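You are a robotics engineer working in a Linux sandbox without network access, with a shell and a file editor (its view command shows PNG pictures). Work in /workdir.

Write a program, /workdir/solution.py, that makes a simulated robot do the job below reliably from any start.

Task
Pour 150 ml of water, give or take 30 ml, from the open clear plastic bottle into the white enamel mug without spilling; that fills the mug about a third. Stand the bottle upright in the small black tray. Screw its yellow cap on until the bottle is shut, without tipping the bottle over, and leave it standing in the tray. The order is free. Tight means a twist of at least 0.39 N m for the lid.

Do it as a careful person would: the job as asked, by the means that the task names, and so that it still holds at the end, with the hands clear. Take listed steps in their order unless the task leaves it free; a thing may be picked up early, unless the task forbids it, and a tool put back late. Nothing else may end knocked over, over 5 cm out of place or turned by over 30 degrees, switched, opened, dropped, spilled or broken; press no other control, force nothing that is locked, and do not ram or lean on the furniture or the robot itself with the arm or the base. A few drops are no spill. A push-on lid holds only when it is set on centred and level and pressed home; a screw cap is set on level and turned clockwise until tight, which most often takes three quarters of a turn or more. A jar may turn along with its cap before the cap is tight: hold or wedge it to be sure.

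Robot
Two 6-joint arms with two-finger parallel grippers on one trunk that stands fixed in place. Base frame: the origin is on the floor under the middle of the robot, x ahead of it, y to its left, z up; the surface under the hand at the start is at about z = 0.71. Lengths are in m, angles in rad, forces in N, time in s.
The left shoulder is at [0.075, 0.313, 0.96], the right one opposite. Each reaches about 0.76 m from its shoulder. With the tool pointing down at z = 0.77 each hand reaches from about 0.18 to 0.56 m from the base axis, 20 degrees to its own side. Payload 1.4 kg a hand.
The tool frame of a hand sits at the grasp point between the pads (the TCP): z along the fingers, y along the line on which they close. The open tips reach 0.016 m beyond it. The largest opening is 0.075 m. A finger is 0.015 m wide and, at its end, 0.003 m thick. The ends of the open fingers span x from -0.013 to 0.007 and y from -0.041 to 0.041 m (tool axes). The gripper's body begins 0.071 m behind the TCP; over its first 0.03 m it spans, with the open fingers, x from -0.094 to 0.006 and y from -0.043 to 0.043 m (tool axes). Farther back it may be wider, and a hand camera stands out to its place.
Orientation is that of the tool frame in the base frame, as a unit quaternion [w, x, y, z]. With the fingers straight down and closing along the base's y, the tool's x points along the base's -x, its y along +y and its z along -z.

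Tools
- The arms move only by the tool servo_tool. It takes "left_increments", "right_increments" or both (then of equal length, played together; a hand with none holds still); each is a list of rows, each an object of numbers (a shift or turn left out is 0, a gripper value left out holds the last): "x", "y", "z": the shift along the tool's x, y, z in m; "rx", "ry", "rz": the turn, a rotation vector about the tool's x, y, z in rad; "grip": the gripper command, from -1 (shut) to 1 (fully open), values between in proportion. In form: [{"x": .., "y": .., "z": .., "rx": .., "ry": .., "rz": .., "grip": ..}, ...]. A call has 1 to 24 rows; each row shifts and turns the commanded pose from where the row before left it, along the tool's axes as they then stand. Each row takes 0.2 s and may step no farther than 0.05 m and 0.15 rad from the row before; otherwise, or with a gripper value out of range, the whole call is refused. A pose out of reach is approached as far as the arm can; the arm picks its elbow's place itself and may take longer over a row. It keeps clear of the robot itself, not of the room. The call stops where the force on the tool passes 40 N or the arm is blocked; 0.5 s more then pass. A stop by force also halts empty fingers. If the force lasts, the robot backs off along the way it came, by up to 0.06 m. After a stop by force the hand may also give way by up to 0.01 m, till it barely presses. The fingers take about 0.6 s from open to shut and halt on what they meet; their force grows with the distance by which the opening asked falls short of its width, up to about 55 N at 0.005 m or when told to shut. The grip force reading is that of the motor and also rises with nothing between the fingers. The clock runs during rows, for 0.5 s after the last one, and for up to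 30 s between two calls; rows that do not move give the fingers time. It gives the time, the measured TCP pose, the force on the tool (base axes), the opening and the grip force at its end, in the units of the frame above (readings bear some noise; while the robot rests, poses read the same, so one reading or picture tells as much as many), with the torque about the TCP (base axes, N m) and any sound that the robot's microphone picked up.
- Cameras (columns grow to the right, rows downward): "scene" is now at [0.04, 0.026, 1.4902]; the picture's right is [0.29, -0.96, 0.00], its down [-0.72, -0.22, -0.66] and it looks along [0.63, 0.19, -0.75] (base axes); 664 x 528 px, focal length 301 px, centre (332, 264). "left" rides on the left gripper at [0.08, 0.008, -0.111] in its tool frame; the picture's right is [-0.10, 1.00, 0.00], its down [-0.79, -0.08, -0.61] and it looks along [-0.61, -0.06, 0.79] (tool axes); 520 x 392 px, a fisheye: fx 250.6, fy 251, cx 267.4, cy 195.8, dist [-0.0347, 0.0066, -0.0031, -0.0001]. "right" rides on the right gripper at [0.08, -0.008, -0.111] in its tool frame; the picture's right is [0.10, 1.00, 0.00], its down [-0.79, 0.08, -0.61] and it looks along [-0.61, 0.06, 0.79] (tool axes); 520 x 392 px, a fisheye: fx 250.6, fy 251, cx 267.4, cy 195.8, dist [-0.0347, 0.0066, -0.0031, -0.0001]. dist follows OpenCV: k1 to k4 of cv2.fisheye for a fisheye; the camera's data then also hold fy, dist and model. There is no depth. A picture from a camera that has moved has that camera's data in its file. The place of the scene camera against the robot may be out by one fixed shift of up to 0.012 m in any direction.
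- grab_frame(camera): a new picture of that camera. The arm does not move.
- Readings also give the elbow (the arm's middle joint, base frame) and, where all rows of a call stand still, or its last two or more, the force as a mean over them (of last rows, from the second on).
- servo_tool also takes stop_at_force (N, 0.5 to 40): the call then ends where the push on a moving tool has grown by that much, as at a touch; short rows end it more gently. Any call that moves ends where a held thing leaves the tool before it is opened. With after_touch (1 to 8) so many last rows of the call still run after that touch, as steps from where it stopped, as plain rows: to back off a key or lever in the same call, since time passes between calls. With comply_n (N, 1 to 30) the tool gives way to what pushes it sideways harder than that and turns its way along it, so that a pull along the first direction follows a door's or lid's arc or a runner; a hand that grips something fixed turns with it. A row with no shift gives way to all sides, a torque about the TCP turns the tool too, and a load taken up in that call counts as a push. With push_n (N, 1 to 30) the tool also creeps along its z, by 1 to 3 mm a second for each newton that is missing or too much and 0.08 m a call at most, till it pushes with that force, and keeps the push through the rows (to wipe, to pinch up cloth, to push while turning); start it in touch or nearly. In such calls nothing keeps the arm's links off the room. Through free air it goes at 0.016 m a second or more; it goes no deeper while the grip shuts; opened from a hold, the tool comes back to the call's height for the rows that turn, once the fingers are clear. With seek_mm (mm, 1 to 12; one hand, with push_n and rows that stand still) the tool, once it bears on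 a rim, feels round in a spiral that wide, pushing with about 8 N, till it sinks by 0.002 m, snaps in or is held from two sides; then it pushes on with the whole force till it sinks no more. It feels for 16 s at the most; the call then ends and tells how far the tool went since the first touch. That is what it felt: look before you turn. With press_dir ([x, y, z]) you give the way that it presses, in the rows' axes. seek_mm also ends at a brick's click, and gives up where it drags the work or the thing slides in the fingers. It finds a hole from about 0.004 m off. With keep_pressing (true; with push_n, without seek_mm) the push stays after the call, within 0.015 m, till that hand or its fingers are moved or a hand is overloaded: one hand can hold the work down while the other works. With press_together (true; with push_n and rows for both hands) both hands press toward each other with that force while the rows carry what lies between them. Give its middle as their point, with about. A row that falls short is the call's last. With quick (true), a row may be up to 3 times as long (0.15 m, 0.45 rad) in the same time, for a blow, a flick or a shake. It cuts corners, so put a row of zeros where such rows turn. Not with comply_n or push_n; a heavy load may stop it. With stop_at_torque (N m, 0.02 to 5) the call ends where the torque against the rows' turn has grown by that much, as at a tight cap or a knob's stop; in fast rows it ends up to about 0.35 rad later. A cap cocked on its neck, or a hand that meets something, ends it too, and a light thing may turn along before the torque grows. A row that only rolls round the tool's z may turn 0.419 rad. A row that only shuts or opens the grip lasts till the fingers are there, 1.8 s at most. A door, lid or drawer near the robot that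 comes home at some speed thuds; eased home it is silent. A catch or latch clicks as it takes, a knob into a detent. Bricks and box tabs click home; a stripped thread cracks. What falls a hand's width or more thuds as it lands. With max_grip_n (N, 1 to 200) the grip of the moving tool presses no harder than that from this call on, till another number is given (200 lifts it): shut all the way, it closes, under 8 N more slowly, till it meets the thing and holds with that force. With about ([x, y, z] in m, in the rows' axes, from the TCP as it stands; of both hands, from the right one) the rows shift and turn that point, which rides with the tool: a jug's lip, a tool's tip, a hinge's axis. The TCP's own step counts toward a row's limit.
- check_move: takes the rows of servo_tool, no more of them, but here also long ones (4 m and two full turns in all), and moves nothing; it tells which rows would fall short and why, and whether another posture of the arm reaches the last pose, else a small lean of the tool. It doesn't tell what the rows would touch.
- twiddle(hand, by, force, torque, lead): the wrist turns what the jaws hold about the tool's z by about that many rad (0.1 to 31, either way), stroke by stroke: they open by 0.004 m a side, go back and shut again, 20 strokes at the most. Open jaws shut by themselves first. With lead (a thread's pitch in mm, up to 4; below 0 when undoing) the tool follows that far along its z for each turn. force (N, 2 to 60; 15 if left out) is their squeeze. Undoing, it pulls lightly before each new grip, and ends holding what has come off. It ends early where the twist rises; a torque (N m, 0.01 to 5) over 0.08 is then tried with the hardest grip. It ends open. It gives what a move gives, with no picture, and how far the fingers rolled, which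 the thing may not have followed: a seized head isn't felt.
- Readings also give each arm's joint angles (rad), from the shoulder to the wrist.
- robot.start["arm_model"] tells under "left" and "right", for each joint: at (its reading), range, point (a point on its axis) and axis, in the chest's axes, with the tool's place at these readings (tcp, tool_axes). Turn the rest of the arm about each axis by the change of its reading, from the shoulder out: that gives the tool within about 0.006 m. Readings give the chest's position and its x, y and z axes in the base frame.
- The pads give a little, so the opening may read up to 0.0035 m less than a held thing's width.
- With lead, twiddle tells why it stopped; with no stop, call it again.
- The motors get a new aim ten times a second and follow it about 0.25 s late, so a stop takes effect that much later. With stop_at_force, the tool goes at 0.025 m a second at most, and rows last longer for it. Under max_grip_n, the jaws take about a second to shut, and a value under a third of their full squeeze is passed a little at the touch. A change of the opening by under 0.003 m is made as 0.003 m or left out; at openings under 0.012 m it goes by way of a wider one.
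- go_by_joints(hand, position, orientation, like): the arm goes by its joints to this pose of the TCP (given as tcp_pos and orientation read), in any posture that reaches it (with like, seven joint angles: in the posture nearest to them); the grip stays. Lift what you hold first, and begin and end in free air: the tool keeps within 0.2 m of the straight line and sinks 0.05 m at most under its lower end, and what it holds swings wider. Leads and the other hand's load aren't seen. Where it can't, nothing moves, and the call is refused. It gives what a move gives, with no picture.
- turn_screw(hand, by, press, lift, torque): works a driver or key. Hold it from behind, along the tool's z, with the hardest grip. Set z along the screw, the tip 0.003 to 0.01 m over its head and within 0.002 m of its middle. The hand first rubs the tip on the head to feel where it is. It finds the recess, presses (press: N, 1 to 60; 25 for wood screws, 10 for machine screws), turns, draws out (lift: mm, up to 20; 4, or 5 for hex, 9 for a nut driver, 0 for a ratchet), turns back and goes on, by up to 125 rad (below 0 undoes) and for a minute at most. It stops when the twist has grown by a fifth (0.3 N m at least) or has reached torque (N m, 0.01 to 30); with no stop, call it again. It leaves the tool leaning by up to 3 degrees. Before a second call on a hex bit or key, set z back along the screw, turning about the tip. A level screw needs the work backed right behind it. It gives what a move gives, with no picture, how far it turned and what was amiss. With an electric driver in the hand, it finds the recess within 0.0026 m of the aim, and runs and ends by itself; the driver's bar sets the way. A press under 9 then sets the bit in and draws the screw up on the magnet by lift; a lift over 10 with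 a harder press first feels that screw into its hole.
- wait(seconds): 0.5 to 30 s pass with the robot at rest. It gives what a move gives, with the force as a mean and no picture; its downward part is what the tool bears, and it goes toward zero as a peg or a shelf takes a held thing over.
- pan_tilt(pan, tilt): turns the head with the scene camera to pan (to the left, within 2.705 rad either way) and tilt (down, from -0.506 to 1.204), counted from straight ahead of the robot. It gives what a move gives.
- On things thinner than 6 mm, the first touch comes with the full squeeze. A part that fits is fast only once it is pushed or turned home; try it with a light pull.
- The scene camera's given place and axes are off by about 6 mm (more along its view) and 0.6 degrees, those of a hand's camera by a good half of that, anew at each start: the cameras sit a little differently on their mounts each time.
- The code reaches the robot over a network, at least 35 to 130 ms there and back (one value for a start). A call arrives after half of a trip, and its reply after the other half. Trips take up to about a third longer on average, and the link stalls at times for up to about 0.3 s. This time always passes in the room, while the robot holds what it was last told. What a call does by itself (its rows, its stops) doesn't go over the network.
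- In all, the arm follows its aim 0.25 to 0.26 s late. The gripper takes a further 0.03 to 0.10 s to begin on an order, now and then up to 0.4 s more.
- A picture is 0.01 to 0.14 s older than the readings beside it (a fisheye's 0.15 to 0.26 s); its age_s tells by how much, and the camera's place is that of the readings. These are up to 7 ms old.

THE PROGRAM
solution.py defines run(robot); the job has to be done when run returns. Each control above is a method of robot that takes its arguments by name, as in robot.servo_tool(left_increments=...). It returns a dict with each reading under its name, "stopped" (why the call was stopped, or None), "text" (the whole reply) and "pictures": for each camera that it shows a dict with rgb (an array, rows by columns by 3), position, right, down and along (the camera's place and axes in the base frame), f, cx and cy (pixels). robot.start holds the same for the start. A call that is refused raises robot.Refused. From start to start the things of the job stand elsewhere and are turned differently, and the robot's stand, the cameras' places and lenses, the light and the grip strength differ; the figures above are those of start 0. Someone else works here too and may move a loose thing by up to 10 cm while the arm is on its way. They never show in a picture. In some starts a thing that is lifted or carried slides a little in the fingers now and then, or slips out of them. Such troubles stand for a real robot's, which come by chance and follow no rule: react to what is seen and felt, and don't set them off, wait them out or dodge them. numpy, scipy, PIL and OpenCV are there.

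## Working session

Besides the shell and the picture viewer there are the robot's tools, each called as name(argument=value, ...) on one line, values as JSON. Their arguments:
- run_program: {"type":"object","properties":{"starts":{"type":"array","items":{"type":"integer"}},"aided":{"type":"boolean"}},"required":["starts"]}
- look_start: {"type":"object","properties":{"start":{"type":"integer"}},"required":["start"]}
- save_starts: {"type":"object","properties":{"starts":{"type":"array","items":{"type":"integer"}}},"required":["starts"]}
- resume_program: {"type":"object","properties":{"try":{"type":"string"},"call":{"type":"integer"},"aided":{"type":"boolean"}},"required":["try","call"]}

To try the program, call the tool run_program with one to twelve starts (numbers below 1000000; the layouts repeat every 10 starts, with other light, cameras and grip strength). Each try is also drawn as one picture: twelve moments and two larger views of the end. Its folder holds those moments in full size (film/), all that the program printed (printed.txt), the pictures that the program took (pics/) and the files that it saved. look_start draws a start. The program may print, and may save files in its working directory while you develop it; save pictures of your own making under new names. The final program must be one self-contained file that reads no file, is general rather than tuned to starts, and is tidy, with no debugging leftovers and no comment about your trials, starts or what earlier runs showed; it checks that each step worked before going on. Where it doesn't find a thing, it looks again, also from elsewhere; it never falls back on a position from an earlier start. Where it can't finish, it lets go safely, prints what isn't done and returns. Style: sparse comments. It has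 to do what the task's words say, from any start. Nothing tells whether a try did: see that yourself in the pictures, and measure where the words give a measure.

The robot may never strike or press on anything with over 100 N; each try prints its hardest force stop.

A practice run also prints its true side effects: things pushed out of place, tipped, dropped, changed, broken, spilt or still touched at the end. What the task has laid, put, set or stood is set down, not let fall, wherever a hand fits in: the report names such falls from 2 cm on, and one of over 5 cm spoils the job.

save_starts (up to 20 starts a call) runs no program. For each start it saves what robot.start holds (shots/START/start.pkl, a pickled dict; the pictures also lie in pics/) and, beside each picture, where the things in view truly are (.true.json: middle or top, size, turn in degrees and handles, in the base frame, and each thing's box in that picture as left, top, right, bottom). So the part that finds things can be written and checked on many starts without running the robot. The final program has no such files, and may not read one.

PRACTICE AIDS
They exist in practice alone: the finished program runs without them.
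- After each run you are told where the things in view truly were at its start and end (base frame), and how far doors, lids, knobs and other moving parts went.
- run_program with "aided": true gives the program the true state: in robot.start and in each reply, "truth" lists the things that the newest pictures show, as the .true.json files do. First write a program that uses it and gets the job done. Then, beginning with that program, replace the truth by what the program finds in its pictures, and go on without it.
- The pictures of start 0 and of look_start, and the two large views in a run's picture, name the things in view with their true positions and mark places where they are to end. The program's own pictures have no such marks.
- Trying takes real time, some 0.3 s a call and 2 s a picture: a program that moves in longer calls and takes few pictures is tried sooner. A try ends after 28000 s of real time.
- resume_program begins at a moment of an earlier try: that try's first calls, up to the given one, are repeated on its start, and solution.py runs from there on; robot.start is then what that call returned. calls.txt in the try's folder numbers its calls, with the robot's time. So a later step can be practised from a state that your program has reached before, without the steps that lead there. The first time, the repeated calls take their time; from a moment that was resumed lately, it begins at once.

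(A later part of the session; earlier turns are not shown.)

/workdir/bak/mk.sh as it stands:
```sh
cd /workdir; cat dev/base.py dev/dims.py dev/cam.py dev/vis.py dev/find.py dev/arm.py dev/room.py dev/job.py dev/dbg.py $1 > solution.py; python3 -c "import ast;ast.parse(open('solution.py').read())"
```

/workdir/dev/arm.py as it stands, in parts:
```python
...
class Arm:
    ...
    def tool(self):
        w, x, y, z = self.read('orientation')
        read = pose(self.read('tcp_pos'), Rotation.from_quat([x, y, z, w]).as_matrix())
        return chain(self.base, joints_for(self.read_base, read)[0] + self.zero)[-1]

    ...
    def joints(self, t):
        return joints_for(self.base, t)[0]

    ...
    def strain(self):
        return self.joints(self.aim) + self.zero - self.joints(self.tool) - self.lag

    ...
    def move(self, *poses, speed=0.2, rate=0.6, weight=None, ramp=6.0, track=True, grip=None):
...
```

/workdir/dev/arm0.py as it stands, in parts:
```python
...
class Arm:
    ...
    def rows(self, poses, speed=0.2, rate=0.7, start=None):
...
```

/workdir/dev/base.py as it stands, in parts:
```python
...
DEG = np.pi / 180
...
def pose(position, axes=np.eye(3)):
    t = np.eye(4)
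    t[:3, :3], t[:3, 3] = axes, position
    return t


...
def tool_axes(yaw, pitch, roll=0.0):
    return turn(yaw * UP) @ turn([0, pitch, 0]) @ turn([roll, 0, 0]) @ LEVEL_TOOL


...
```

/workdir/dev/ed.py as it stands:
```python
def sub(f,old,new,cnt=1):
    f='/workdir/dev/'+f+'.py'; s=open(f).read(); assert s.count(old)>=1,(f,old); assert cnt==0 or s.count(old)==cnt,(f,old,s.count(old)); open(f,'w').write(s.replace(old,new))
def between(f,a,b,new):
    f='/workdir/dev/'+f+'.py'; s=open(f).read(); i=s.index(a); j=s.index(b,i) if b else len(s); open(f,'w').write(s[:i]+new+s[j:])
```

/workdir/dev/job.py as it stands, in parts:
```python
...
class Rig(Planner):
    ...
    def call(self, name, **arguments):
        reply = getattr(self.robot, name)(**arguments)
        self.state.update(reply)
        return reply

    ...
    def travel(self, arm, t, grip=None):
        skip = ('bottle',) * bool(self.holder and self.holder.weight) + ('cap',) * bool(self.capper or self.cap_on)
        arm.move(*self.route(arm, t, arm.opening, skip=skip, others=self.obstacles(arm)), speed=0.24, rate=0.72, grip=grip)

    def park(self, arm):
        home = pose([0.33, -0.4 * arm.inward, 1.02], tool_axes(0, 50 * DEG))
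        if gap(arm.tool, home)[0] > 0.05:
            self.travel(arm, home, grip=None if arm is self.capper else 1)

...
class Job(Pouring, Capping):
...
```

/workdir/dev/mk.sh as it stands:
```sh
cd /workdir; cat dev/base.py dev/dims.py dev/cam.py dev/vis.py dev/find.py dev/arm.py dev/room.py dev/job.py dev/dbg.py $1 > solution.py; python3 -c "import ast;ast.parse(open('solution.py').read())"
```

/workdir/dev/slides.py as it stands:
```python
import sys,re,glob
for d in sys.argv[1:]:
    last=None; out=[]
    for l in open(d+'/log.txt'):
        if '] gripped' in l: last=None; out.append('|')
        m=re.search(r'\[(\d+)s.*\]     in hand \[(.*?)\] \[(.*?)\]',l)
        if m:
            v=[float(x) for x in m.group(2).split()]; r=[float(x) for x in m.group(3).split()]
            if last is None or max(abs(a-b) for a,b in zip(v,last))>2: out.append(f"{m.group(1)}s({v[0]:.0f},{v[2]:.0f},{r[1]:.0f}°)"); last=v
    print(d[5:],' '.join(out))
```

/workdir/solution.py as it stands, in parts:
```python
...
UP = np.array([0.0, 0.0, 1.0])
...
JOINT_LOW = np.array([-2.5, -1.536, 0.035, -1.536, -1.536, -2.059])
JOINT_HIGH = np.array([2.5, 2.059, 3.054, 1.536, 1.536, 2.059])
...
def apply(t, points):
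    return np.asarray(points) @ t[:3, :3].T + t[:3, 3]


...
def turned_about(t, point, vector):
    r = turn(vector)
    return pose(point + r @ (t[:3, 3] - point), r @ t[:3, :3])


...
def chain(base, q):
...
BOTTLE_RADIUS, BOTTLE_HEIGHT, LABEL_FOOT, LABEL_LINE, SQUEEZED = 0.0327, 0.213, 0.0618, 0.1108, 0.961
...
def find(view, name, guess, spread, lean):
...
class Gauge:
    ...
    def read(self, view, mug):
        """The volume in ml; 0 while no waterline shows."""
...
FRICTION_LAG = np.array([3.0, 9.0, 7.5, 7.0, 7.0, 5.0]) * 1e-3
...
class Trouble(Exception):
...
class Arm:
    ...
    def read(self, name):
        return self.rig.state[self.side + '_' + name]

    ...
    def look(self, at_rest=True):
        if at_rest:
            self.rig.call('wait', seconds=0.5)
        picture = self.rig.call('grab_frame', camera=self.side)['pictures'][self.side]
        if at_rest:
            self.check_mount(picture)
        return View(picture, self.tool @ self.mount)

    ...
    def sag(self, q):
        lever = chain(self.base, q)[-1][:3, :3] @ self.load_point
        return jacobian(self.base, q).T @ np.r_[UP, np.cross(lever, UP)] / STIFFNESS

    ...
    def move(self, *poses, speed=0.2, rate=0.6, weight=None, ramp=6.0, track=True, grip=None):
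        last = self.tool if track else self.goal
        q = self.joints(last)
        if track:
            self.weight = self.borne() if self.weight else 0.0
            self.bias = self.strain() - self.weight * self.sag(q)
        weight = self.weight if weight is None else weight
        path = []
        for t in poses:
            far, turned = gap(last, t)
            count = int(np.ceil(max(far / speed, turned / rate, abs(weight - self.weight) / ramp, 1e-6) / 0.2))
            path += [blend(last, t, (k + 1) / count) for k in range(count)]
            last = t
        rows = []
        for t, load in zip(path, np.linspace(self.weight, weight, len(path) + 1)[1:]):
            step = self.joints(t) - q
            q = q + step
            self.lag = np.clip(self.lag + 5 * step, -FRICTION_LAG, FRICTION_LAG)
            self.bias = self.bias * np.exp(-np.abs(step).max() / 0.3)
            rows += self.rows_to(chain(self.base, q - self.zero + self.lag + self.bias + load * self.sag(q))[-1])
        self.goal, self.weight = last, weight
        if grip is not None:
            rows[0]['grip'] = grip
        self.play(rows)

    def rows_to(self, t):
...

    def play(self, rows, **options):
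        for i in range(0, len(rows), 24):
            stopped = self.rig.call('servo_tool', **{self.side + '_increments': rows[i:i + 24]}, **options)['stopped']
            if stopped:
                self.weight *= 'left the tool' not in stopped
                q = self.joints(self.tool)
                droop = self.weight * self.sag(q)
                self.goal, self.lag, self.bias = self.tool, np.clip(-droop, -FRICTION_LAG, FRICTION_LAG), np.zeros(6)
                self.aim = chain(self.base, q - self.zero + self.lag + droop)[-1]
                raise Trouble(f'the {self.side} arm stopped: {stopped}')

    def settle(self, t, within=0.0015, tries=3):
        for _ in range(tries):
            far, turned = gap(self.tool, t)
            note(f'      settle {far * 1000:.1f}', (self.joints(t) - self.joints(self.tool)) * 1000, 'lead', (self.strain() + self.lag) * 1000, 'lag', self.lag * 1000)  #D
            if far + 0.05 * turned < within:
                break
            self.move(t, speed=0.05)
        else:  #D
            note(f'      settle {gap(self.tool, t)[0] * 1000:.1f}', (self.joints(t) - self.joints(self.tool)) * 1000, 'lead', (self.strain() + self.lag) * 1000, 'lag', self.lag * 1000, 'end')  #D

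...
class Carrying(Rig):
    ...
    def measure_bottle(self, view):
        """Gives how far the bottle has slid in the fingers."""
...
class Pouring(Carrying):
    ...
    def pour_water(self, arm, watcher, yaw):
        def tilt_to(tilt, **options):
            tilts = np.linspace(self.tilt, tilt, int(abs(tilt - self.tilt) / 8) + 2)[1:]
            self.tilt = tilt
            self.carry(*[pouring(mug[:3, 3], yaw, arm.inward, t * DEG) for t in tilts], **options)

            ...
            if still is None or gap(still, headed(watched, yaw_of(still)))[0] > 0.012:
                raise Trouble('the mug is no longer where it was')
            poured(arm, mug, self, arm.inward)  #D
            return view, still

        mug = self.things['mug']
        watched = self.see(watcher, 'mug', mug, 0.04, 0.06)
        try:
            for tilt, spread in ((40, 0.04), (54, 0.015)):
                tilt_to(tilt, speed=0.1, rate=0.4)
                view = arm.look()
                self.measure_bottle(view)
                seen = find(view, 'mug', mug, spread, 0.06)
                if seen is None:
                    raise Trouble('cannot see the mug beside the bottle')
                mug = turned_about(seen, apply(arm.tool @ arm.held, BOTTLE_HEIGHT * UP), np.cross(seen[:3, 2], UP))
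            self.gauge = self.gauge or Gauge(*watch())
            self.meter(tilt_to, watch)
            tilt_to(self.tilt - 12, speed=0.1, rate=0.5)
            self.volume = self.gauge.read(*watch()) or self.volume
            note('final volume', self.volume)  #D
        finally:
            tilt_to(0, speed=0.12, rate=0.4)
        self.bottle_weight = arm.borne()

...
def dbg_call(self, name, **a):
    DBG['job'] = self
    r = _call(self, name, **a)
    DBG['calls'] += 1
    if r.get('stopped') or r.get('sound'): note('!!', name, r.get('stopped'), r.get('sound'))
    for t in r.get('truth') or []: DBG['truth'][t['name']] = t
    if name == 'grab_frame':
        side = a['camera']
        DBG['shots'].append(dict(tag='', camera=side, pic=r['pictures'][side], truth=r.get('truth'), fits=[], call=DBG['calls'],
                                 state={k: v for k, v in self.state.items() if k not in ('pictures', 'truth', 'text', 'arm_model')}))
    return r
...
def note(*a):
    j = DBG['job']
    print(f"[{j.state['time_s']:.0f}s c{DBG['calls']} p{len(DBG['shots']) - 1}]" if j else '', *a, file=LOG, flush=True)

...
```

```bash
cd /workdir && ls runs/029_start20; sed -n 90,104p runs/029_start20/calls.txt | cut -c1-260; grep "settle" runs/029_start20/log.txt | cut -c1-200; grep -n "gripped\|lifted\|touch\|down " runs/029_start29/log.txt | cut -c1-170
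```

```text
calls.txt
film
film.png
log.txt
pics
printed.txt
scale0a.png
scale0b.png
scale1a.png
scale1b.png
shots.pkl
solution.py
90 131.3 s servo_tool
91 132.1 s servo_tool
92 133.9 s servo_tool
93 135.1 s servo_tool
94 136.3 s servo_tool
95 138.9 s wait
96 140.0 s wait
97 140.0 s grab_frame
98 143.5 s servo_tool
99 144.5 s wait
100 144.6 s grab_frame
101 148.0 s servo_tool
102 149.1 s wait
103 149.2 s grab_frame
104 150.9 s servo_tool
[30s c14 p3]       settle 1.4 [-0.05  6.18 -0.65 -8.99  6.27  7.88] lead [  2.91  11.99  -6.44 -13.75  -1.05  10.07] lag [ 3.   9.  -7.5 -7.  -7.   5. ]
[30s c15 p3]       settle 1.3 [-0.94 -3.65  0.16  6.96 -4.81 -4.95] lead [ 1.7   8.25 -6.31 -6.59  7.96  4.97] lag [ 2.73  9.   -7.5  -7.    7.    5.  ]
[31s c16 p3]       settle 3.4 [ 4.69 -4.3   0.16 -5.55 -1.9   1.84] lead [  1.7  -14.04  -5.36   1.85  -7.96  -3.19] lag [-1.97 -9.   -6.68  7.   -7.   -5.  ]
[32s c17 p3]       settle 3.3 [ 0.    3.51  0.39  7.57  2.61 -2.04] lead [  6.61 -10.43  -4.2   -4.48  -5.33   3.92] lag [ 3.   -9.   -5.88 -7.   -7.    4.18] end
[35s c20 p4]       settle 3.1 [  9.21 -20.1    2.65  47.35 -14.16  -8.54] lead [  8.59   7.7   -1.88   8.31 -12.02   5.54] lag [ 3.   9.  -7.5  7.  -7.   5. ]
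[36s c21 p4]       settle 8.0 [  1.75 -15.01   1.14  -5.29  -6.98   2.79] lead [  9.52 -25.12  11.67   2.83 -18.27  -1.75] lag [ 3.   -9.    5.74  7.   -7.   -5.  ]
[37s c22 p4]       settle 3.5 [-3.34  7.96 -1.   -0.37  6.03 -6.17] lead [  5.86 -16.38  12.15 -11.34 -11.69   1.92] lag [ 3.  -9.   7.5 -7.  -7.   5. ]
[37s c23 p4]       settle 3.2 [ 1.2   4.84 -0.24  3.56 -1.87  4.75] lead [ 0.99  6.66  6.8  -7.67  0.56 -3.25] lag [-3.    9.    2.51 -7.    7.   -5.  ] end
[38s c25 p5]       settle 3.5 [-3.22  2.72 -2.17 13.72  2.65 -2.52] lead [ 0.49  6.27  6.21 -6.07  2.21 -5.31] lag [-3.    9.    2.51 -7.    7.   -5.  ]
[40s c26 p5]       settle 1.8 [-1.55 -3.26  0.67 -1.33 -0.53  2.02] lead [-1.21  3.13 -3.3   6.56  1.89 -3.28] lag [-3.   9.  -7.5  7.   7.  -5. ]
[40s c27 p5]       settle 2.1 [ 1.   -0.76 -0.69 -6.65 -0.18 -1.25] lead [ -0.23 -13.88  -0.7   -6.72  -0.89   5.45] lag [-3.   -7.31 -4.16  0.36  4.34  5.  ]
[41s c28 p5]       settle 1.6 [-1.59  0.38 -0.25  6.65  0.43  0.5 ] lead [  3.12 -15.04  -4.36  -7.28  -1.23  -0.32] lag [ 2.   -9.   -7.5  -7.    3.45 -1.26] end
[100s c66 p14]       settle 1.2 [-1.42 -2.5   2.32 -3.78  2.6  -5.91] lead [ -0.92  11.89  -7.29 -10.08   4.26  -6.43] lag [-3.   9.  -7.5 -7.   7.  -5. ]
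[153s c107 p24]       settle 5.1 [  2.56   1.66  23.13 -37.    -0.79  -0.56] lead [  9.64 -15.41  86.66 -89.57 -10.14   6.39] lag [ 3.   9.  -7.5 -7.  -7.   5. ]
[154s c108 p24]       settle 3.0 [  1.34  -1.39  12.43 -18.99   2.06   0.71] lead [ 10.21 -13.97 103.17 -98.98  -7.72   4.14] lag [ 3.   9.   7.5 -7.  -7.   2.2]
[155s c109 p24]       settle 2.2 [-3.88 -1.05  3.03 -6.86 -0.16 -3.67] lead [   5.89  -20.57  100.32 -100.2     2.44    3.15] lag [ 3.    2.04  7.5  -7.    3.28  5.  ]
[156s c110 p24]       settle 1.0 [ 4.26 -2.73  2.43 -1.9  -9.19  2.18] lead [  4.08 -28.01 100.65 -99.99  -7.53  -4.62] lag [-3.   -3.19  7.5  -7.    2.48 -5.  ] end
[158s c113 p25]       settle 13.4 [ -2.46 -37.29  47.11  20.84   5.11  -3.27] lead [  7.5  -18.82  95.91 -74.25  -9.45   6.32] lag [ 3.    9.   -7.5   7.   -7.    4.84]
[160s c114 p25]       settle 6.3 [  0.02 -15.81   4.24  -1.98  -1.59   2.66] lead [  0.87 -48.58 100.12 -64.43   3.32  -1.07] lag [-3.  -9.   7.5  7.   7.  -5. ]
[160s c115 p25]       settle 1.6 [-0.37 -2.59  5.34 -0.53  5.38 -4.46] lead [  0.43 -49.14 100.7  -71.21   0.92   4.26] lag [-2.88 -9.    7.5  -2.92 -0.96  5.  ]
[161s c116 p25]       settle 2.4 [ 1.91  2.43  3.48 -0.97 -4.74  2.5 ] lead [  2.16 -46.   102.53 -73.63   4.11  -3.23] lag [-3.   -9.    7.5  -5.58  7.   -5.  ] end
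27:[42s c28 p5] gripped left [572.53 236.29 822.49] err [ 1.3  -1.07  2.98] W -0.13 lead 28 w 0.0583 ('true', [0.555, 0.235, 0.817], 0)
30:[49s c34 p6] lifted left [542.94 241.53 917.91] err [ 0.52 -0.23 -1.68] W 4.88 lead 56 w 0.0588 ('true', [0.524, 0.24, 0.909], 1)
43:[66s c47 p11] touch left [513.87 -11.67 829.37] err [ 1.79 -1.29  6.13] W 3.69 lead 45 w 0.0588 ('true', [0.505, -0.007, 0.821], 1)
44:[70s c49 p11] down left [514.39 -11.57 827.4 ] err [-0.2  -0.54 -0.34] W -0.36 lead 16 w 0.0588 ('true', [0.505, -0.008, 0.821], 1)
60:[105s c71 p15] gripped right [525.13  -7.37 822.79] err [0.49 1.63 1.29] W -0.01 lead 11 w 0.0601 ('true', [0.507, -0.008, 0.82], 0)
63:[112s c77 p16] lifted right [499.01 -21.54 920.83] err [0.19 2.46 2.46] W 4.51 lead 40 w 0.0601 ('true', [0.479, -0.02, 0.916], 0)
72:[129s c89 p20] touch right [ 584.46 -214.26  839.96] err [ 0.5  -0.3   1.24] W 4.69 lead 46 w 0.0601 ('true', [0.575, -0.208, 0.837], 1)
73:[133s c91 p20] down right [ 585.31 -213.25  835.85] err [ 0.64  0.9  -1.01] W -0.19 lead 9 w 0.0601 ('true', [0.577, -0.207, 0.835], 0)
93:[170s c123 p26] gripped right [ 584.3  -210.69  839.53] err [0.42 2.38 1.21] W -0.22 lead 14 w 0.06 ('true', [0.577, -0.207, 0.834], 0)
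96:[177s c129 p27] lifted right [ 552.52 -213.99  915.12] err [ 0.32  0.85 -3.01] W 4.53 lead 54 w 0.0598 ('true', [0.545, -0.21, 0.908], 2)
245:[274s c229 p73] touch right [ 585.24 -211.62  842.03] err [ 1.92 -0.29  3.47] W 3.28 lead 31 w 0.0598 ('true', [0.578, -0.208, 0.836], 2)
246:[278s c231 p73] down right [ 585.64 -213.42  839.22] err [ 0.66 -0.19 -0.72] W -0.39 lead 7 w 0.0598 ('true', [0.579, -0.208, 0.835], 1)
```

```bash
cd /workdir && cat > dev/e11.py <<'EOF'

def run(robot):
    job = Job(robot)
    arm = job.arms[1]
    job.call('wait', seconds=0.5)
    def show(tag):
        print(tag, 'tool', arm.tool[:3,3]*1000, 'goal', arm.goal[:3,3]*1000, 'q', arm.joints(arm.tool), 'strain', arm.strain()*1000, '\n   ', job.state['text'].replace('\n',' | ')[:330])
    job.park(arm); show('park')
    job.travel(arm, pose([0.38,-0.265,0.853], tool_axes(0, 35*DEG))); show('near')
    job.park(arm); show('park')
    arm.move(pose([0.85,-0.3,1.0], tool_axes(0, 20*DEG))); show('far')
    job.park(arm); show('park')
    arm.move(pose([0.5,-0.3,1.0], tool_axes(0, 20*DEG, 2.3))); show('roll')
    job.park(arm); show('park')
    print([k for k in job.state])
EOF
sh dev/mk.sh dev/e11.py
```

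```text
(no output)
```

run_program(starts=[20])

```text
start 20: the program ran to its end; ended at 38 s after 10 calls; force stops 0; side effects: none; picture: runs/030_start20/film.png
truly, at the start (base frame, m): water bottle middle [0.539, 0.193, 0.816], turned -158.0 degrees; enamel mug middle [0.624, -0.088, 0.75], turned -89.0 degrees; small tray middle [0.489, -0.07, 0.725], turned 99.0 degrees; scrap scale tare button middle [0.429, -0.32, 0.729], slid to -0.0 (shut 0.0, open 0.002); scrap scale middle [0.515, -0.265, 0.719], turned -90.0 degrees; finished copper bundle middle [0.5, -0.46, 0.737], turned -105.0 degrees; copper bin middle [0.52, -0.455, 0.752], turned -90.0 degrees; finished copper bundle middle [0.585, -0.45, 0.737], turned -80.0 degrees; plastic bin middle [0.52, -0.625, 0.752], turned -90.0 degrees; pliers handle middle [0.769, -0.212, 0.721], turned to 0.0 degrees (shut 0.0, open 32.0); lid middle [0.62, 0.03, 0.716], turned -90.0 degrees; combination pliers middle [0.815, -0.222, 0.72], turned -138.0 degrees
truly, at the end (base frame, m): water bottle middle [0.539, 0.193, 0.816], turned -158.0 degrees; enamel mug middle [0.624, -0.088, 0.75], turned -89.0 degrees; small tray middle [0.489, -0.07, 0.725], turned 99.0 degrees; scrap scale tare button middle [0.429, -0.32, 0.729], slid to -0.0 (shut 0.0, open 0.002); finished copper bundle middle [0.5, -0.46, 0.737], turned -105.0 degrees; copper bin middle [0.52, -0.455, 0.752], turned -90.0 degrees; scrap scale middle [0.515, -0.265, 0.719], turned -90.0 degrees; finished copper bundle middle [0.585, -0.45, 0.737], turned -80.0 degrees; plastic bin middle [0.52, -0.625, 0.752], turned -90.0 degrees
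truly, parts that move: scrap scale tare button slides from 0 (shut) to 2 (open) mm: -0 at the start, -0 to -0 on the way, -0 at the end; pliers handle turns from 0 (shut) to 32 (open) degrees: 0 at the start, 0 to 0 on the way, 0 at the end
4 -300.7  987.7] goal [ 850. -300. 1000.] q [-0.    1.21  0.38  0.31  0.    0.  ] strain [   1.54   64.61 -120.44   73.89   -1.93   -2.29] 
    time_s: 18.0 | left_tcp_pos: [0.2733, 0.1933, 1.0336] | left_orientation: [0.002, 0.001, 1.0, 0.003] | left_ft_force: [0.1, 0.4, 0.1] | left_wrist_torque: [-0.03, -0.01, 0.02] | left_gripper_width: 0.0749 | left_gripper_force: 0.0 | left_joint angles: [0.398, 0.042, 0.0, 1.569, 1.531, 1.578, 0.396] | left_elbow: [0.089, 0.288, 1
park tool [ 329.5 -399.6 1020.4] goal [ 330. -400. 1020.] q [-0.47 -0.37  2.07  0.8   0.3  -0.37] strain [ 0.16  4.37 -2.49  0.4  -0.94 -0.54] 
    time_s: 24.8 | left_tcp_pos: [0.2733, 0.1932, 1.0336] | left_orientation: [0.002, 0.001, 1.0, 0.003] | left_ft_force: [0.4, 0.0, 0.5] | left_wrist_torque: [0.01, -0.03, 0.0] | left_gripper_width: 0.0749 | left_gripper_force: 0.1 | left_joint angles: [0.398, 0.042, 0.0, 1.567, 1.531, 1.578, 0.396] | left_elbow: [0.089, 0.288, 1.2
roll tool [ 486.7 -307.9  998.4] goal [ 500. -300. 1000.] q [-0.19 -0.06  2.54 -0.53  0.22  2.05] strain [  75.67   52.53    5.37  -93.4  -111.22  210.41] 
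    time_s: 29.2 | left_tcp_pos: [0.2733, 0.1932, 1.0336] | left_orientation: [0.002, 0.001, 1.0, 0.003] | left_ft_force: [0.8, -0.2, -0.7] | left_wrist_torque: [0.0, -0.02, -0.02] | left_gripper_width: 0.0749 | left_gripper_force: 0.0 | left_joint angles: [0.398, 0.042, 0.0, 1.567, 1.531, 1.578, 0.396] | left_elbow: [0.089, 0.288, 
park tool [ 329.6 -417.5 1039.3] goal [ 330. -400. 1020.] q [-0.48 -0.34  1.97  0.87  0.26 -0.56] strain [ 10.9  -23.91  94.46 -73.52  33.57 186.39] 
    time_s: 37.7 | left_tcp_pos: [0.2733, 0.1932, 1.0336] | left_orientation: [0.002, 0.001, 1.0, 0.003] | left_ft_force: [1.0, 0.0, 0.2] | left_wrist_torque: [0.0, 0.01, 0.0] | left_gripper_width: 0.0749 | left_gripper_force: 0.1 | left_joint angles: [0.398, 0.042, 0.0, 1.567, 1.531, 1.578, 0.396] | left_elbow: [0.089, 0.288, 1.223
['stopped', 'text', 'time_s', 'left_tcp_pos', 'left_orientation', 'left_ft_force', 'left_wrist_torque', 'left_gripper_width', 'left_gripper_force', 'left_joint angles', 'left_elbow', 'right_tcp_pos', 'right_orientation', 'right_ft_force', 'right_wrist_torque', 'right_gripper_width', 'right_gripper_force', 'right_joint angles', 'right_elbow', 'chest position', 'chest axes', 'head pan, tilt', 'pictures', 'arm_model', 'left_mean force', 'right_mean force', "right joints allow a turn about the tool's z of", 'right hand out of reach, approached as far as the arm can']
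```

```bash
cd /workdir && cut -c1-200 runs/030_start20/printed.txt | grep -v time_s; sed -i "s/job.state\['text'\].replace('\\\\n',' | ')\[:330\])/'')/" dev/e11.py && cat > dev/e11.py <<'EOF'

_c2 = Job.call
def c2(self, name, **a):
    r = _c2(self, name, **a)
    extra = [l for l in r['text'].split('\n') if not l.startswith(('time_s','left_','right_','chest','head'))]
    print(name, len(a.get('right_increments', [])), extra)
    return r
Job.call = c2
def run(robot):
    job = Job(robot)
    arm = job.arms[1]
    job.call('wait', seconds=0.5)
    def show(tag):
        print(tag, 'tool', arm.tool[:3,3]*1000, 'q', arm.joints(arm.tool), 'strain', arm.strain()*1000)
    job.park(arm); show('park')
    job.travel(arm, pose([0.38,-0.265,0.853], tool_axes(0, 35*DEG))); show('near')
    job.park(arm); show('park')
    arm.move(pose([0.85,-0.3,1.0], tool_axes(0, 20*DEG))); show('far')
    job.park(arm); show('park')
    arm.move(pose([0.5,-0.3,1.0], tool_axes(0, 20*DEG, 2.3))); show('roll')
    job.park(arm); show('park')
    arm.move(pose([0.27,-0.29,0.87], tool_axes(0, 20*DEG))); show('near2')
    job.park(arm); show('park')
EOF
sh dev/mk.sh dev/e11.py
```

```text
park tool [ 329.6 -399.3 1020.2] goal [ 330. -400. 1020.] q [-0.47 -0.37  2.06  0.8   0.29 -0.37] strain [-3.35  3.17 -1.26 -0.88  3.21 -0.3 ] 
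near tool [ 374.1 -266.3  847.7] goal [ 380. -265.  853.] q [ 0.17 -0.11  2.82 -0.51 -0.14  0.1 ] strain [  0.08   0.01 -14.64  -3.2    1.8   -0.51] 
park tool [ 328.6 -399.6 1018.4] goal [ 330. -400. 1020.] q [-0.47 -0.37  2.07  0.8   0.3  -0.37] strain [ 0.7   4.36 -8.22  1.13 -0.26  3.14] 
far tool [ 786.4 -300.7  987.7] goal [ 850. -300. 1000.] q [-0.    1.21  0.38  0.31  0.    0.  ] strain [   1.54   64.61 -120.44   73.89   -1.93   -2.29] 
park tool [ 329.5 -399.6 1020.4] goal [ 330. -400. 1020.] q [-0.47 -0.37  2.07  0.8   0.3  -0.37] strain [ 0.16  4.37 -2.49  0.4  -0.94 -0.54] 
roll tool [ 486.7 -307.9  998.4] goal [ 500. -300. 1000.] q [-0.19 -0.06  2.54 -0.53  0.22  2.05] strain [  75.67   52.53    5.37  -93.4  -111.22  210.41] 
park tool [ 329.6 -417.5 1039.3] goal [ 330. -400. 1020.] q [-0.48 -0.34  1.97  0.87  0.26 -0.56] strain [ 10.9  -23.91  94.46 -73.52  33.57 186.39] 
```

run_program(starts=[20], aided=true)

```text
start 20: the program ran to its end; ended at 43 s after 12 calls; force stops 0; side effects: none; picture: runs/031_start20/film.png
truly, at the start (base frame, m): water bottle middle [0.539, 0.193, 0.816], turned -158.0 degrees; enamel mug middle [0.624, -0.088, 0.75], turned -89.0 degrees; small tray middle [0.489, -0.07, 0.725], turned 99.0 degrees; scrap scale tare button middle [0.429, -0.32, 0.729], slid to -0.0 (shut 0.0, open 0.002); scrap scale middle [0.515, -0.265, 0.719], turned -90.0 degrees; finished copper bundle middle [0.5, -0.46, 0.737], turned -105.0 degrees; copper bin middle [0.52, -0.455, 0.752], turned -90.0 degrees; finished copper bundle middle [0.585, -0.45, 0.737], turned -80.0 degrees; plastic bin middle [0.52, -0.625, 0.752], turned -90.0 degrees; pliers handle middle [0.769, -0.212, 0.721], turned to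 0.0 degrees (shut 0.0, open 32.0); lid middle [0.62, 0.03, 0.716], turned -90.0 degrees; combination pliers middle [0.815, -0.222, 0.72], turned -138.0 degrees
truly, at the end (base frame, m): water bottle middle [0.539, 0.193, 0.816], turned -158.0 degrees; enamel mug middle [0.624, -0.088, 0.75], turned -89.0 degrees; small tray middle [0.489, -0.07, 0.725], turned 99.0 degrees; scrap scale tare button middle [0.429, -0.32, 0.729], slid to -0.0 (shut 0.0, open 0.002); finished copper bundle middle [0.5, -0.46, 0.737], turned -105.0 degrees; copper bin middle [0.52, -0.455, 0.752], turned -90.0 degrees; finished copper bundle middle [0.585, -0.45, 0.737], turned -80.0 degrees; scrap scale middle [0.515, -0.265, 0.719], turned -90.0 degrees; plastic bin middle [0.52, -0.625, 0.752], turned -90.0 degrees
truly, parts that move: scrap scale tare button slides from 0 (shut) to 2 (open) mm: -0 at the start, -0 to -0 on the way, -0 at the end; pliers handle turns from 0 (shut) to 32 (open) degrees: 0 at the start, 0 to 0 on the way, 0 at the end
wait 0 []
servo_tool 14 ["right joints allow a turn about the tool's z of: [2.618, -1.745]"]
park tool [ 329.6 -399.3 1020.2] q [-0.47 -0.37  2.06  0.8   0.29 -0.37] strain [-3.35  3.17 -1.26 -0.88  3.21 -0.3 ]
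servo_tool 21 ["right joints allow a turn about the tool's z of: [1.92, -2.269]"]
near tool [ 374.2 -267.2  847.8] q [ 0.16 -0.11  2.82 -0.52 -0.13  0.09] strain [  5.91   0.21 -19.27   6.44  -5.15   4.46]
servo_tool 21 ["right joints allow a turn about the tool's z of: [2.618, -1.745]"]
park tool [ 328.2 -399.8 1018.8] q [-0.48 -0.37  2.07  0.8   0.3  -0.38] strain [ 6.57  2.49 -4.89 -3.86 -9.05  6.67]
servo_tool 14 ["right joints allow a turn about the tool's z of: [1.92, -1.92]"]
far tool [ 787.2 -300.6  992.2] q [-0.    1.21  0.37  0.3  -0.   -0.  ] strain [   0.48   67.88 -118.79   80.59    1.16    1.33]
servo_tool 24 ["right joints allow a turn about the tool's z of: [2.443, -1.745]"]
servo_tool 3 ["right joints allow a turn about the tool's z of: [2.618, -1.745]"]
park tool [ 329.1 -400.4 1020.1] q [-0.47 -0.37  2.07  0.8   0.3  -0.37] strain [ 4.09  4.37 -3.54  0.79 -2.65  0.81]
servo_tool 20 ['right hand out of reach, approached as far as the arm can: row 19 (row 19: joint 6 at its end (1 is at the shoulder); short by 0.006 m and 0.07 rad)', "right joints allow a turn about the tool's z of: [0.0, -4.189]"]
roll tool [ 487.  -308.7  999.6] q [-0.2  -0.06  2.54 -0.52  0.23  2.05] strain [  78.04   55.04   10.03 -101.97 -113.24  208.33]
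servo_tool 24 ["right joints allow a turn about the tool's z of: [1.92, -2.269]"]
servo_tool 12 ["right joints allow a turn about the tool's z of: [2.793, -1.396]"]
park tool [ 329.7 -417.8 1039.5] q [-0.48 -0.34  1.97  0.88  0.26 -0.56] strain [ 12.33 -27.26  98.59 -76.96  32.52 185.73]
servo_tool 6 ['right hand out of reach, approached as far as the arm can: row 6 (row 6: joint 3 at its end (1 is at the shoulder); short by 0.029 m and 0.052 rad)', "right joints allow a turn about the tool's z of: [0.0, 0.0]"]
near2 tool [ 264.9 -355.9  900.4] q [-0.63 -1.19  3.04  0.27  0.59 -0.51] strain [ 770.   -538.21  201.61  144.11 -726.2   561.86]
servo_tool 16 ["right joints allow a turn about the tool's z of: [2.793, -1.571]"]
park tool [ 343.6 -422.6 1063.1] q [-0.43 -0.23  1.78  0.99  0.17 -0.55] strain [ -13.3  -151.8   292.67 -184.58   96.27  196.54]
```

```bash
cd /workdir && cut -c1-330 runs/031_start20/printed.txt
```

```text
wait 0 []
servo_tool 14 ["right joints allow a turn about the tool's z of: [2.618, -1.745]"]
park tool [ 329.6 -399.3 1020.2] q [-0.47 -0.37  2.06  0.8   0.29 -0.37] strain [-3.35  3.17 -1.26 -0.88  3.21 -0.3 ]
servo_tool 21 ["right joints allow a turn about the tool's z of: [1.92, -2.269]"]
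near tool [ 374.2 -267.2  847.8] q [ 0.16 -0.11  2.82 -0.52 -0.13  0.09] strain [  5.91   0.21 -19.27   6.44  -5.15   4.46]
servo_tool 21 ["right joints allow a turn about the tool's z of: [2.618, -1.745]"]
park tool [ 328.2 -399.8 1018.8] q [-0.48 -0.37  2.07  0.8   0.3  -0.38] strain [ 6.57  2.49 -4.89 -3.86 -9.05  6.67]
servo_tool 14 ["right joints allow a turn about the tool's z of: [1.92, -1.92]"]
far tool [ 787.2 -300.6  992.2] q [-0.    1.21  0.37  0.3  -0.   -0.  ] strain [   0.48   67.88 -118.79   80.59    1.16    1.33]
servo_tool 24 ["right joints allow a turn about the tool's z of: [2.443, -1.745]"]
servo_tool 3 ["right joints allow a turn about the tool's z of: [2.618, -1.745]"]
park tool [ 329.1 -400.4 1020.1] q [-0.47 -0.37  2.07  0.8   0.3  -0.37] strain [ 4.09  4.37 -3.54  0.79 -2.65  0.81]
servo_tool 20 ['right hand out of reach, approached as far as the arm can: row 19 (row 19: joint 6 at its end (1 is at the shoulder); short by 0.006 m and 0.07 rad)', "right joints allow a turn about the tool's z of: [0.0, -4.189]"]
roll tool [ 487.  -308.7  999.6] q [-0.2  -0.06  2.54 -0.52  0.23  2.05] strain [  78.04   55.04   10.03 -101.97 -113.24  208.33]
servo_tool 24 ["right joints allow a turn about the tool's z of: [1.92, -2.269]"]
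servo_tool 12 ["right joints allow a turn about the tool's z of: [2.793, -1.396]"]
park tool [ 329.7 -417.8 1039.5] q [-0.48 -0.34  1.97  0.88  0.26 -0.56] strain [ 12.33 -27.26  98.59 -76.96  32.52 185.73]
servo_tool 6 ['right hand out of reach, approached as far as the arm can: row 6 (row 6: joint 3 at its end (1 is at the shoulder); short by 0.029 m and 0.052 rad)', "right joints allow a turn about the tool's z of: [0.0, 0.0]"]
near2 tool [ 264.9 -355.9  900.4] q [-0.63 -1.19  3.04  0.27  0.59 -0.51] strain [ 770.   -538.21  201.61  144.11 -726.2   561.86]
servo_tool 16 ["right joints allow a turn about the tool's z of: [2.793, -1.571]"]
park tool [ 343.6 -422.6 1063.1] q [-0.43 -0.23  1.78  0.99  0.17 -0.55] strain [ -13.3  -151.8   292.67 -184.58   96.27  196.54]
```

```bash
cd /workdir && cat dev/ed.py && python3 - <<'EOF'
exec(open('/workdir/dev/ed.py').read())
between('arm', "    def play(self, rows, **options):", "    def settle(", '''    def play(self, rows, **options):
        fell_short = False
        for i in range(0, len(rows), 24):
            reply = self.rig.call('servo_tool', **{self.side + '_increments': rows[i:i + 24]}, **options)
            fell_short |= 'out of reach' in reply['text']
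            if reply['stopped']:
                self.weight *= 'left the tool' not in reply['stopped']
                self.goal, self.lag = self.tool, np.clip(-self.weight * self.sag(self.joints(self.tool)), -FRICTION_LAG, FRICTION_LAG)
                self.reckon_aim()
                raise Trouble(f'the {self.side} arm stopped: {reply["stopped"]}')
        if fell_short:
            self.reckon_aim()

    def reckon_aim(self):
        q = self.joints(self.tool)
        self.aim, self.bias = chain(self.base, q - self.zero + self.lag + self.weight * self.sag(q))[-1], np.zeros(6)

''')
sub('arm', "            rows += self.rows_to(chain(self.base, q - self.zero + self.lag + self.bias + load * self.sag(q))[-1])\n",
"""            aim = q - self.zero + self.lag + self.bias + load * self.sag(q)
            rows += self.rows_to(chain(self.base, np.clip(aim, JOINT_LOW + 0.01, JOINT_HIGH - 0.01))[-1])
""")
between('job', "            for tilt, spread in ((40, 0.04), (54, 0.015)):", "            self.gauge = self.gauge or", '''            seen = None
            for tilt in (46, 56):
                tilt_to(tilt, speed=0.1, rate=0.4)
                view = arm.look()
                self.measure_bottle(view)
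                seen = find(view, 'mug', mug, 0.04 if seen is None else 0.015, 0.06)
                if seen is not None:
                    mug = turned_about(seen, apply(arm.tool @ arm.held, BOTTLE_HEIGHT * UP), np.cross(seen[:3, 2], UP))
            if seen is None:
                raise Trouble('cannot see the mug beside the bottle')
''')
sub('dbg', "    for t in r.get('truth') or []", "    if 'out of reach' in r['text']: note('!! short', [l for l in r['text'].split('\\n') if 'out of reach' in l])\n    for t in r.get('truth') or []")
EOF
cat > dev/final.py <<'EOF'
import ast, re
parts = 'base dims cam vis find arm room job'.split()
src = ''.join(open(f'/workdir/dev/{p}.py').read() for p in parts)
src = '\n'.join(l for l in src.split('\n') if not l.rstrip().endswith('#D'))
src = re.sub(r'\n{4,}', '\n\n\n', src).strip() + '\n'
ast.parse(src)
open('/workdir/solution.py', 'w').write(src)
print(len(src.split('\n')), 'lines')
EOF
python3 dev/final.py; python3 -m pyflakes solution.py 2>&1 | head; sh dev/mk.sh; cat dev/vis.py
```

```text
def sub(f,old,new,cnt=1):
    f='/workdir/dev/'+f+'.py'; s=open(f).read(); assert s.count(old)>=1,(f,old); assert cnt==0 or s.count(old)==cnt,(f,old,s.count(old)); open(f,'w').write(s.replace(old,new))
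def between(f,a,b,new):
    f='/workdir/dev/'+f+'.py'; s=open(f).read(); i=s.index(a); j=s.index(b,i) if b else len(s); open(f,'w').write(s[:i]+new+s[j:])
1430 lines
python3.13: No module named pyflakes


LIGHT, GREEN, YELLOW, BLUE = range(4)


def colour_maps(rgb, blur):
    r, g, b = cv2.split(cv2.GaussianBlur(rgb.astype(np.float32), (0, 0), blur))
    grey = (r + g + b) / 3
    return cv2.merge([grey, g - np.maximum(r, b), np.minimum(r, g) - b, b - (r + g) / 2])


class Outline:
    """Edges of a thing in its own frame. Cues {colour map: step}: going outward, one of them falls by about its step."""

    def __init__(self):
        self.rows, self.groups = [], 0

    def add(self, points, tangents, outward, cues, pad=0.0, joins=False):
        self.groups += not joins
        gains = [1 / cues.get(colour, np.inf) for colour in range(4)]
        for p, t, o, w in zip(*np.broadcast_arrays(points, tangents, outward), np.broadcast_to(pad, len(points))):
            self.rows.append([*p, *t, *o, w, self.groups - 1, *gains])
        return self

    def arc(self, radius, height, angles, lift, cues, joins=False):
        out = heading(angles)
        return self.add(radius * out + height * UP, np.cross(UP, out), lift * UP, cues, joins=joins)

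    def band(self, radius, height, angles, eye, half, sides, cues, joins=False):
        """A thin hoop, `half` being half its thickness and half its height; side 1 is its outer edge in the picture."""
        out = heading(angles)
        points, tangents = radius * out + height * UP, np.cross(UP, out)
        across = unit(np.cross(tangents, eye - points)) * (1 if eye[2] > height else -1)
        pad = np.hypot(half[0] * (across * out).sum(1), half[1] * across[:, 2])
        for k, side in enumerate(sides):
            self.add(points, tangents, side * across, cues, pad, joins or k > 0)
        return self

    def flanks(self, radius, heights, eye, cues, joins=False):
        a = np.arccos(min(radius / np.hypot(*eye[:2]), 0.9))
        for s in (1, -1):
            self.add(radius * heading(s * a) + np.outer(heights, UP), UP, heading(s * a), cues, joins=joins or s < 0)
        return self

    def trace(self, view, places):
        e = np.array(self.rows)
        axes = np.swapaxes(places[..., :3, :3], -1, -2)
        points = e[:, :3] @ axes + places[..., None, :3, 3]
        pixels = view.project(points)
        along = view.project(points + 1e-3 * e[:, 3:6] @ axes) - pixels
        outward = view.project(points + 1e-3 * e[:, 6:9] @ axes) - pixels
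        normals = unit(along[..., ::-1] * [1, -1] + 1e-9)
        normals *= np.where((normals * outward).sum(-1, keepdims=True) < 0, -1, 1)
        pad = e[:, 9] * view.focal[0] / np.linalg.norm(points - view.eye, axis=-1)
        return pixels + normals * np.where(pad > 0, np.hypot(pad, 0.8), 0)[..., None], normals

    def contrast(self, view, pixels, normals, blur, slide=0.0):
        gains = np.array(self.rows)[:, 11:]
        maps, at = view.maps(blur), pixels + slide * normals
        fall = view.sample(maps, at - 1.3 * blur * normals) - view.sample(maps, at + 1.3 * blur * normals)
        light = view.sample(view.maps(2.5), pixels)[..., LIGHT] + 20
        return np.where(gains == 0, -np.inf, fall * gains).max(-1) / light * view.inside(at)

    def group_means(self, values):
        member = np.array(self.rows)[:, 10, None] == np.arange(self.groups)
        return values @ (member / np.maximum(member.sum(0), 1))

    def score(self, view, places, blur):
        means = self.group_means(np.tanh(self.contrast(view, *self.trace(view, places), blur)))
        return np.exp(np.log(np.maximum(means, 0.02)).mean(-1))


def spaced(half_angle, count, middle=0.0):
    return middle + np.linspace(-half_angle, half_angle, count)


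def around(count):
    return (np.arange(count) + 0.5) * 2 * np.pi / count


def ring_outline(eye, n):
    o = Outline().band(RING_RADIUS, RING_HEIGHT, spaced(1.25, n // 2), eye, RING_HALF, (1, -1), {YELLOW: 0.18})
    slope = np.arctan2(eye[2] - RING_HEIGHT, np.hypot(*eye[:2]))
    if abs(slope) < 0.34:
        return o.flanks(RING_RADIUS + RING_HALF[0], RING_HEIGHT + spaced(0.0008, n // 6 + 1), eye, {YELLOW: 0.13}, joins=True)
    ends = np.linspace(1.3, np.interp(slope, [0.8, 1.2], [1.9, 3.0]), n // 4)
    return o.band(RING_RADIUS, RING_HEIGHT, np.r_[ends, -ends], eye, RING_HALF, (1,), {YELLOW: 0.13}, joins=True)


def label_outline(eye, n, o=None):
    near = spaced(np.arccos(min(BOTTLE_RADIUS / np.hypot(*eye[:2]), 0.9)) - 0.3, n)
    o = (o or Outline()).arc(BOTTLE_RADIUS, LABEL_FOOT, near, -1, {GREEN: 0.12, LIGHT: -0.45})
    o.band(BOTTLE_RADIUS, LABEL_LINE, near, eye, (0, 0.0007), (1 if eye[2] > LABEL_LINE else -1,), {GREEN: 0.1, LIGHT: -0.25})
    heights = np.linspace(LABEL_FOOT + 0.002, LABEL_LINE - 0.004, n // 2)
    return o.flanks(BOTTLE_RADIUS, heights, eye, {LIGHT: 0.25, BLUE: 0.06, GREEN: 0.12})


def squeezed_outline(eye, n):
    o = label_outline(eye, n)
    for row in o.rows:
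        row[1] *= SQUEEZED
    return o


def bottle_outline(eye, n):
    return label_outline(eye, n, ring_outline(eye, n))


def mug_outline(eye, n):
    rim = MUG_RIM, MUG_HEIGHT - RIM_HALF
    o = Outline().band(*rim, around(n), eye, (RIM_HALF, RIM_HALF), (-1,), {LIGHT: -0.25})
    o.band(*rim, spaced(1.0, n // 2), eye, (RIM_HALF, RIM_HALF), (1,), {LIGHT: -0.25}, joins=True)
    o.band(*rim, around(n), eye, (RIM_HALF, RIM_HALF), (1, -1), {BLUE: 0.04})
    return o.flanks(MUG_WALL, np.linspace(0.02, 0.055, n // 4 + 1), eye, {LIGHT: 0.2})


def cap_outline(eye, n, foot=0.0):
    top = foot + CAP_HEIGHT
    o = Outline().flanks(CAP_RADIUS, np.linspace(foot + 0.003, top - 0.004, n // 4 + 1), eye, {YELLOW: 0.17})
    if foot:
        o.band(RING_RADIUS, RING_HEIGHT, spaced(1.1, n // 2), eye, RING_HALF, (1,), {YELLOW: 0.18})
    else:
        o.arc(CAP_RADIUS, 0, spaced(1.1, n // 2, 0 if eye[2] > 0 else np.pi), -1, {YELLOW: 0.25})
    o.arc(CAP_TOP, top, spaced(1.1, n // 2, np.pi if eye[2] > top else 0), 1, {YELLOW: 0.2})
    if 0 < eye[2] - top < 0.5 * np.hypot(*eye[:2]):
        o.arc(CAP_TOP, top, spaced(0.9, n // 3), 1, {YELLOW: 0.3, LIGHT: -0.4}, joins=True)
    return o


def capped_ring_outline(eye, n):
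    return cap_outline(eye, n, CAP_SEAT)


def capped_bottle_outline(eye, n):
    return label_outline(eye, n, capped_ring_outline(eye, n))


def tray_outline(eye, n):
    o = Outline()
    for k in range(4):
        out, along = heading(k * np.pi / 2), heading((k + 1) * np.pi / 2)
        half, reach = TRAY_HALF[k % 2], TRAY_HALF[1 - k % 2] - 0.02
        line = np.outer(np.linspace(-reach, reach, n // 2), along)
        if eye @ out > half:
            o.add(line + half * out, along, out, {LIGHT: -0.3})
            o.add(line + half * out + TRAY_HEIGHT * UP, along, UP, {LIGHT: -0.3}, joins=True)
        else:
            o.add(line + (half - TRAY_WALL) * out + TRAY_FLOOR * UP, along, -out, {LIGHT: -0.3})
            o.add(line + (half - TRAY_WALL) * out + TRAY_HEIGHT * UP, along, UP, {LIGHT: -0.3}, joins=True)
    return o


def finger_outline(eye, n):
    o = Outline()
    for mirror in ([1, 1, 1], [1, -1, 1]):
        for (a, b), side, joins in zip(np.array(FINGER_EDGES) * mirror, (-1, -1, 1), (False, True, False)):
            o.add(np.linspace(a, b, n // 2), unit(b - a), [0, side * mirror[1], 0], {LIGHT: -0.3}, joins=joins)
    return o


def facing(place, eye):
    local = apply(inverse(place), eye)
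    return place @ pose([0, 0, 0], turn(np.arctan2(local[1], local[0]) * UP))


def outline_at(shape, place, eye, n):
    if shape not in (tray_outline, finger_outline):
        place = facing(place, eye)
    return shape(apply(inverse(place), eye), n), place


def displaced(place, middle, x):
    turns, places = turn(x[:, 3:]), np.tile(np.eye(4), (len(x), 1, 1))
    places[:, :3, :3], places[:, :3, 3] = turns @ place[:3, :3], middle + x[:, :3] + turns @ (place[:3, 3] - middle)
    return places


def refine(view, shape, guess, middle, x, limits, reaches):
    """Draws the outline onto the picture's edges from each offset x (shift, turn about middle) of guess."""
    first = displaced(guess, middle, x[:1])[0]
    outline, faced = outline_at(shape, first, view.eye, 24)
    start = guess @ inverse(first) @ faced
    for reach in reaches:
        pixels, normals = outline.trace(view, displaced(start, middle, x))
        steps = np.linspace(-reach, reach, 21)[:, None, None]
        contrast = outline.contrast(view, pixels, normals, 0.7 if reach < 4 else 1.2, steps[..., None])
        peak = (contrast * np.exp(-0.3 * (steps / reach) ** 2)).argmax(0)
        top = np.take_along_axis(contrast, peak[None], 0)[0]
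        lobe = np.maximum(contrast - 0.75 * top, 0) * (np.abs(steps - steps[peak, 0, 0]) <= 1.5) + 1e-9
        misfit = offsets = (lobe * steps).sum(0) / lobe.sum(0)
        weight = np.clip(1.4 * top - 0.4, 0, 1) * (peak > 0) * (peak < len(steps) - 1)
        slopes = np.stack([((outline.trace(view, displaced(start, middle, x + d))[0] - pixels) * normals).sum(-1) / 1e-4
                           for d in np.eye(6) * 1e-4], -1)
        for soft in max(0.25 * reach, 0.5) * np.array([3, 2, 1, 1, 1, 1]):
            weighted = np.swapaxes(slopes, 1, 2) * (2 * weight ** 2 / (1 + (misfit / soft) ** 2))[:, None]
            step = np.linalg.solve(weighted @ slopes + np.diag(limits ** -2), weighted @ offsets[..., None] - (x / limits ** 2)[..., None])
            misfit = offsets - (slopes @ step)[..., 0]
        x = x + step[..., 0]
    return x, outline.group_means(weight * (np.abs(misfit) < 1.0))


def search(view, shape, places, blur, count=3):
    """The best few of many candidate places, well apart from each other."""
    eyes = np.einsum('kji,kj->ki', places[:, :3, :3], view.eye - places[:, :3, 3])
    tried, scores = places.copy(), np.zeros(len(places))
    if shape is tray_outline:
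        kinds = (eyes[:, :2] > TRAY_HALF) @ [1, 2] + (-eyes[:, :2] > TRAY_HALF) @ [4, 8]
    else:
        kinds = np.round(np.arctan2(eyes[:, 2], np.hypot(eyes[:, 0], eyes[:, 1])) / 0.2)
        tried[:, :3, :3] = places[:, :3, :3] @ turn(np.outer(np.arctan2(eyes[:, 1], eyes[:, 0]), UP))
    for kind in np.unique(kinds):
        alike = np.flatnonzero(kinds == kind)
        outline = outline_at(shape, places[alike[len(alike) // 2]], view.eye, 10)[0]
        for part in np.array_split(alike, len(alike) // 2000 + 1):
            scores[part] = outline.score(view, tried[part], blur)
    best = []
    for _ in range(count):
        k = scores.argmax()
        best.append((scores[k], places[k]))
        scores = np.where(np.linalg.norm(places[:, :3, 3] - places[k, :3, 3], axis=1) < 0.03, 0, scores)
    return best


def spread_over(place, offsets):
    places = np.tile(place, (len(offsets), 1, 1))
    places[:, :3, 3] += offsets
    return places


def grid(*ranges):
    return np.stack(np.meshgrid(*ranges, indexing='ij'), -1).reshape(-1, len(ranges))


def locate(view, shape, guess, spread, lean, pivot=0.0):
    """Looks for the thing within spread (m) and lean (rad) of guess; gives its place and how well each part is seen."""
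    random = np.random.default_rng(0)
    outline, start = outline_at(shape, guess, view.eye, 12)
    middle, limits = apply(guess, pivot * UP), np.r_[np.ones(3) * spread, np.ones(3) * lean]
    wide = np.max(spread) > 15 * np.linalg.norm(middle - view.eye) / view.focal[0]
    blur, tries, count = (2.5, 6000, 64) if wide else (2.0, 1000, 24)
    x = np.c_[random.uniform(-1.2, 1.2, (tries, 3)), np.zeros((tries, 3))] * limits
    x *= np.minimum(np.linspace(0, 2, tries), 1)[:, None]
    pixels, normals = outline.trace(view, displaced(start, middle, x))
    scores = np.sqrt(outline.group_means(np.tanh(outline.contrast(view, pixels, normals, blur))).clip(0)).mean(-1)
    seeds = [0]
    while len(seeds) < count:
        scores = scores - (np.abs(pixels[:, ::4] - pixels[seeds[-1], ::4]).mean((1, 2)) < 1.0 * blur)
        seeds.append(scores.argmax())
    x = x[seeds]
    for keep, reaches in ((12, (8, 5, 3)[not wide:]), (1, (3, 2)), (1, (2, 1.5))):
        x, support = refine(view, shape, guess, middle, x, limits, reaches)
        best = np.argsort(0.01 * (x ** 2 / limits ** 2).sum(-1) - np.sqrt(support).mean(-1))[:keep]
        x, support = x[best], support[best]
    return displaced(guess, middle, x)[0], support[0]
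```

```bash
cd /workdir && cat > dev/sum.sh <<'EOF'
for r in /workdir/runs/$1_*; do echo "== $(basename $r) $(grep 'final vol' $r/log.txt | awk '{printf "%.0f ", $NF}') $(grep ' screw ' $r/log.txt | tail -1 | cut -d']' -f2 | cut -c1-48) seats $(grep -c '] seat ' $r/log.txt)"; grep "TROUBLE\|!!" $r/log.txt | cut -c1-200; done
python3 /workdir/dev/slides.py /workdir/runs/$1_* | cut -c1-250
EOF
echo ok
```

```text
ok
```

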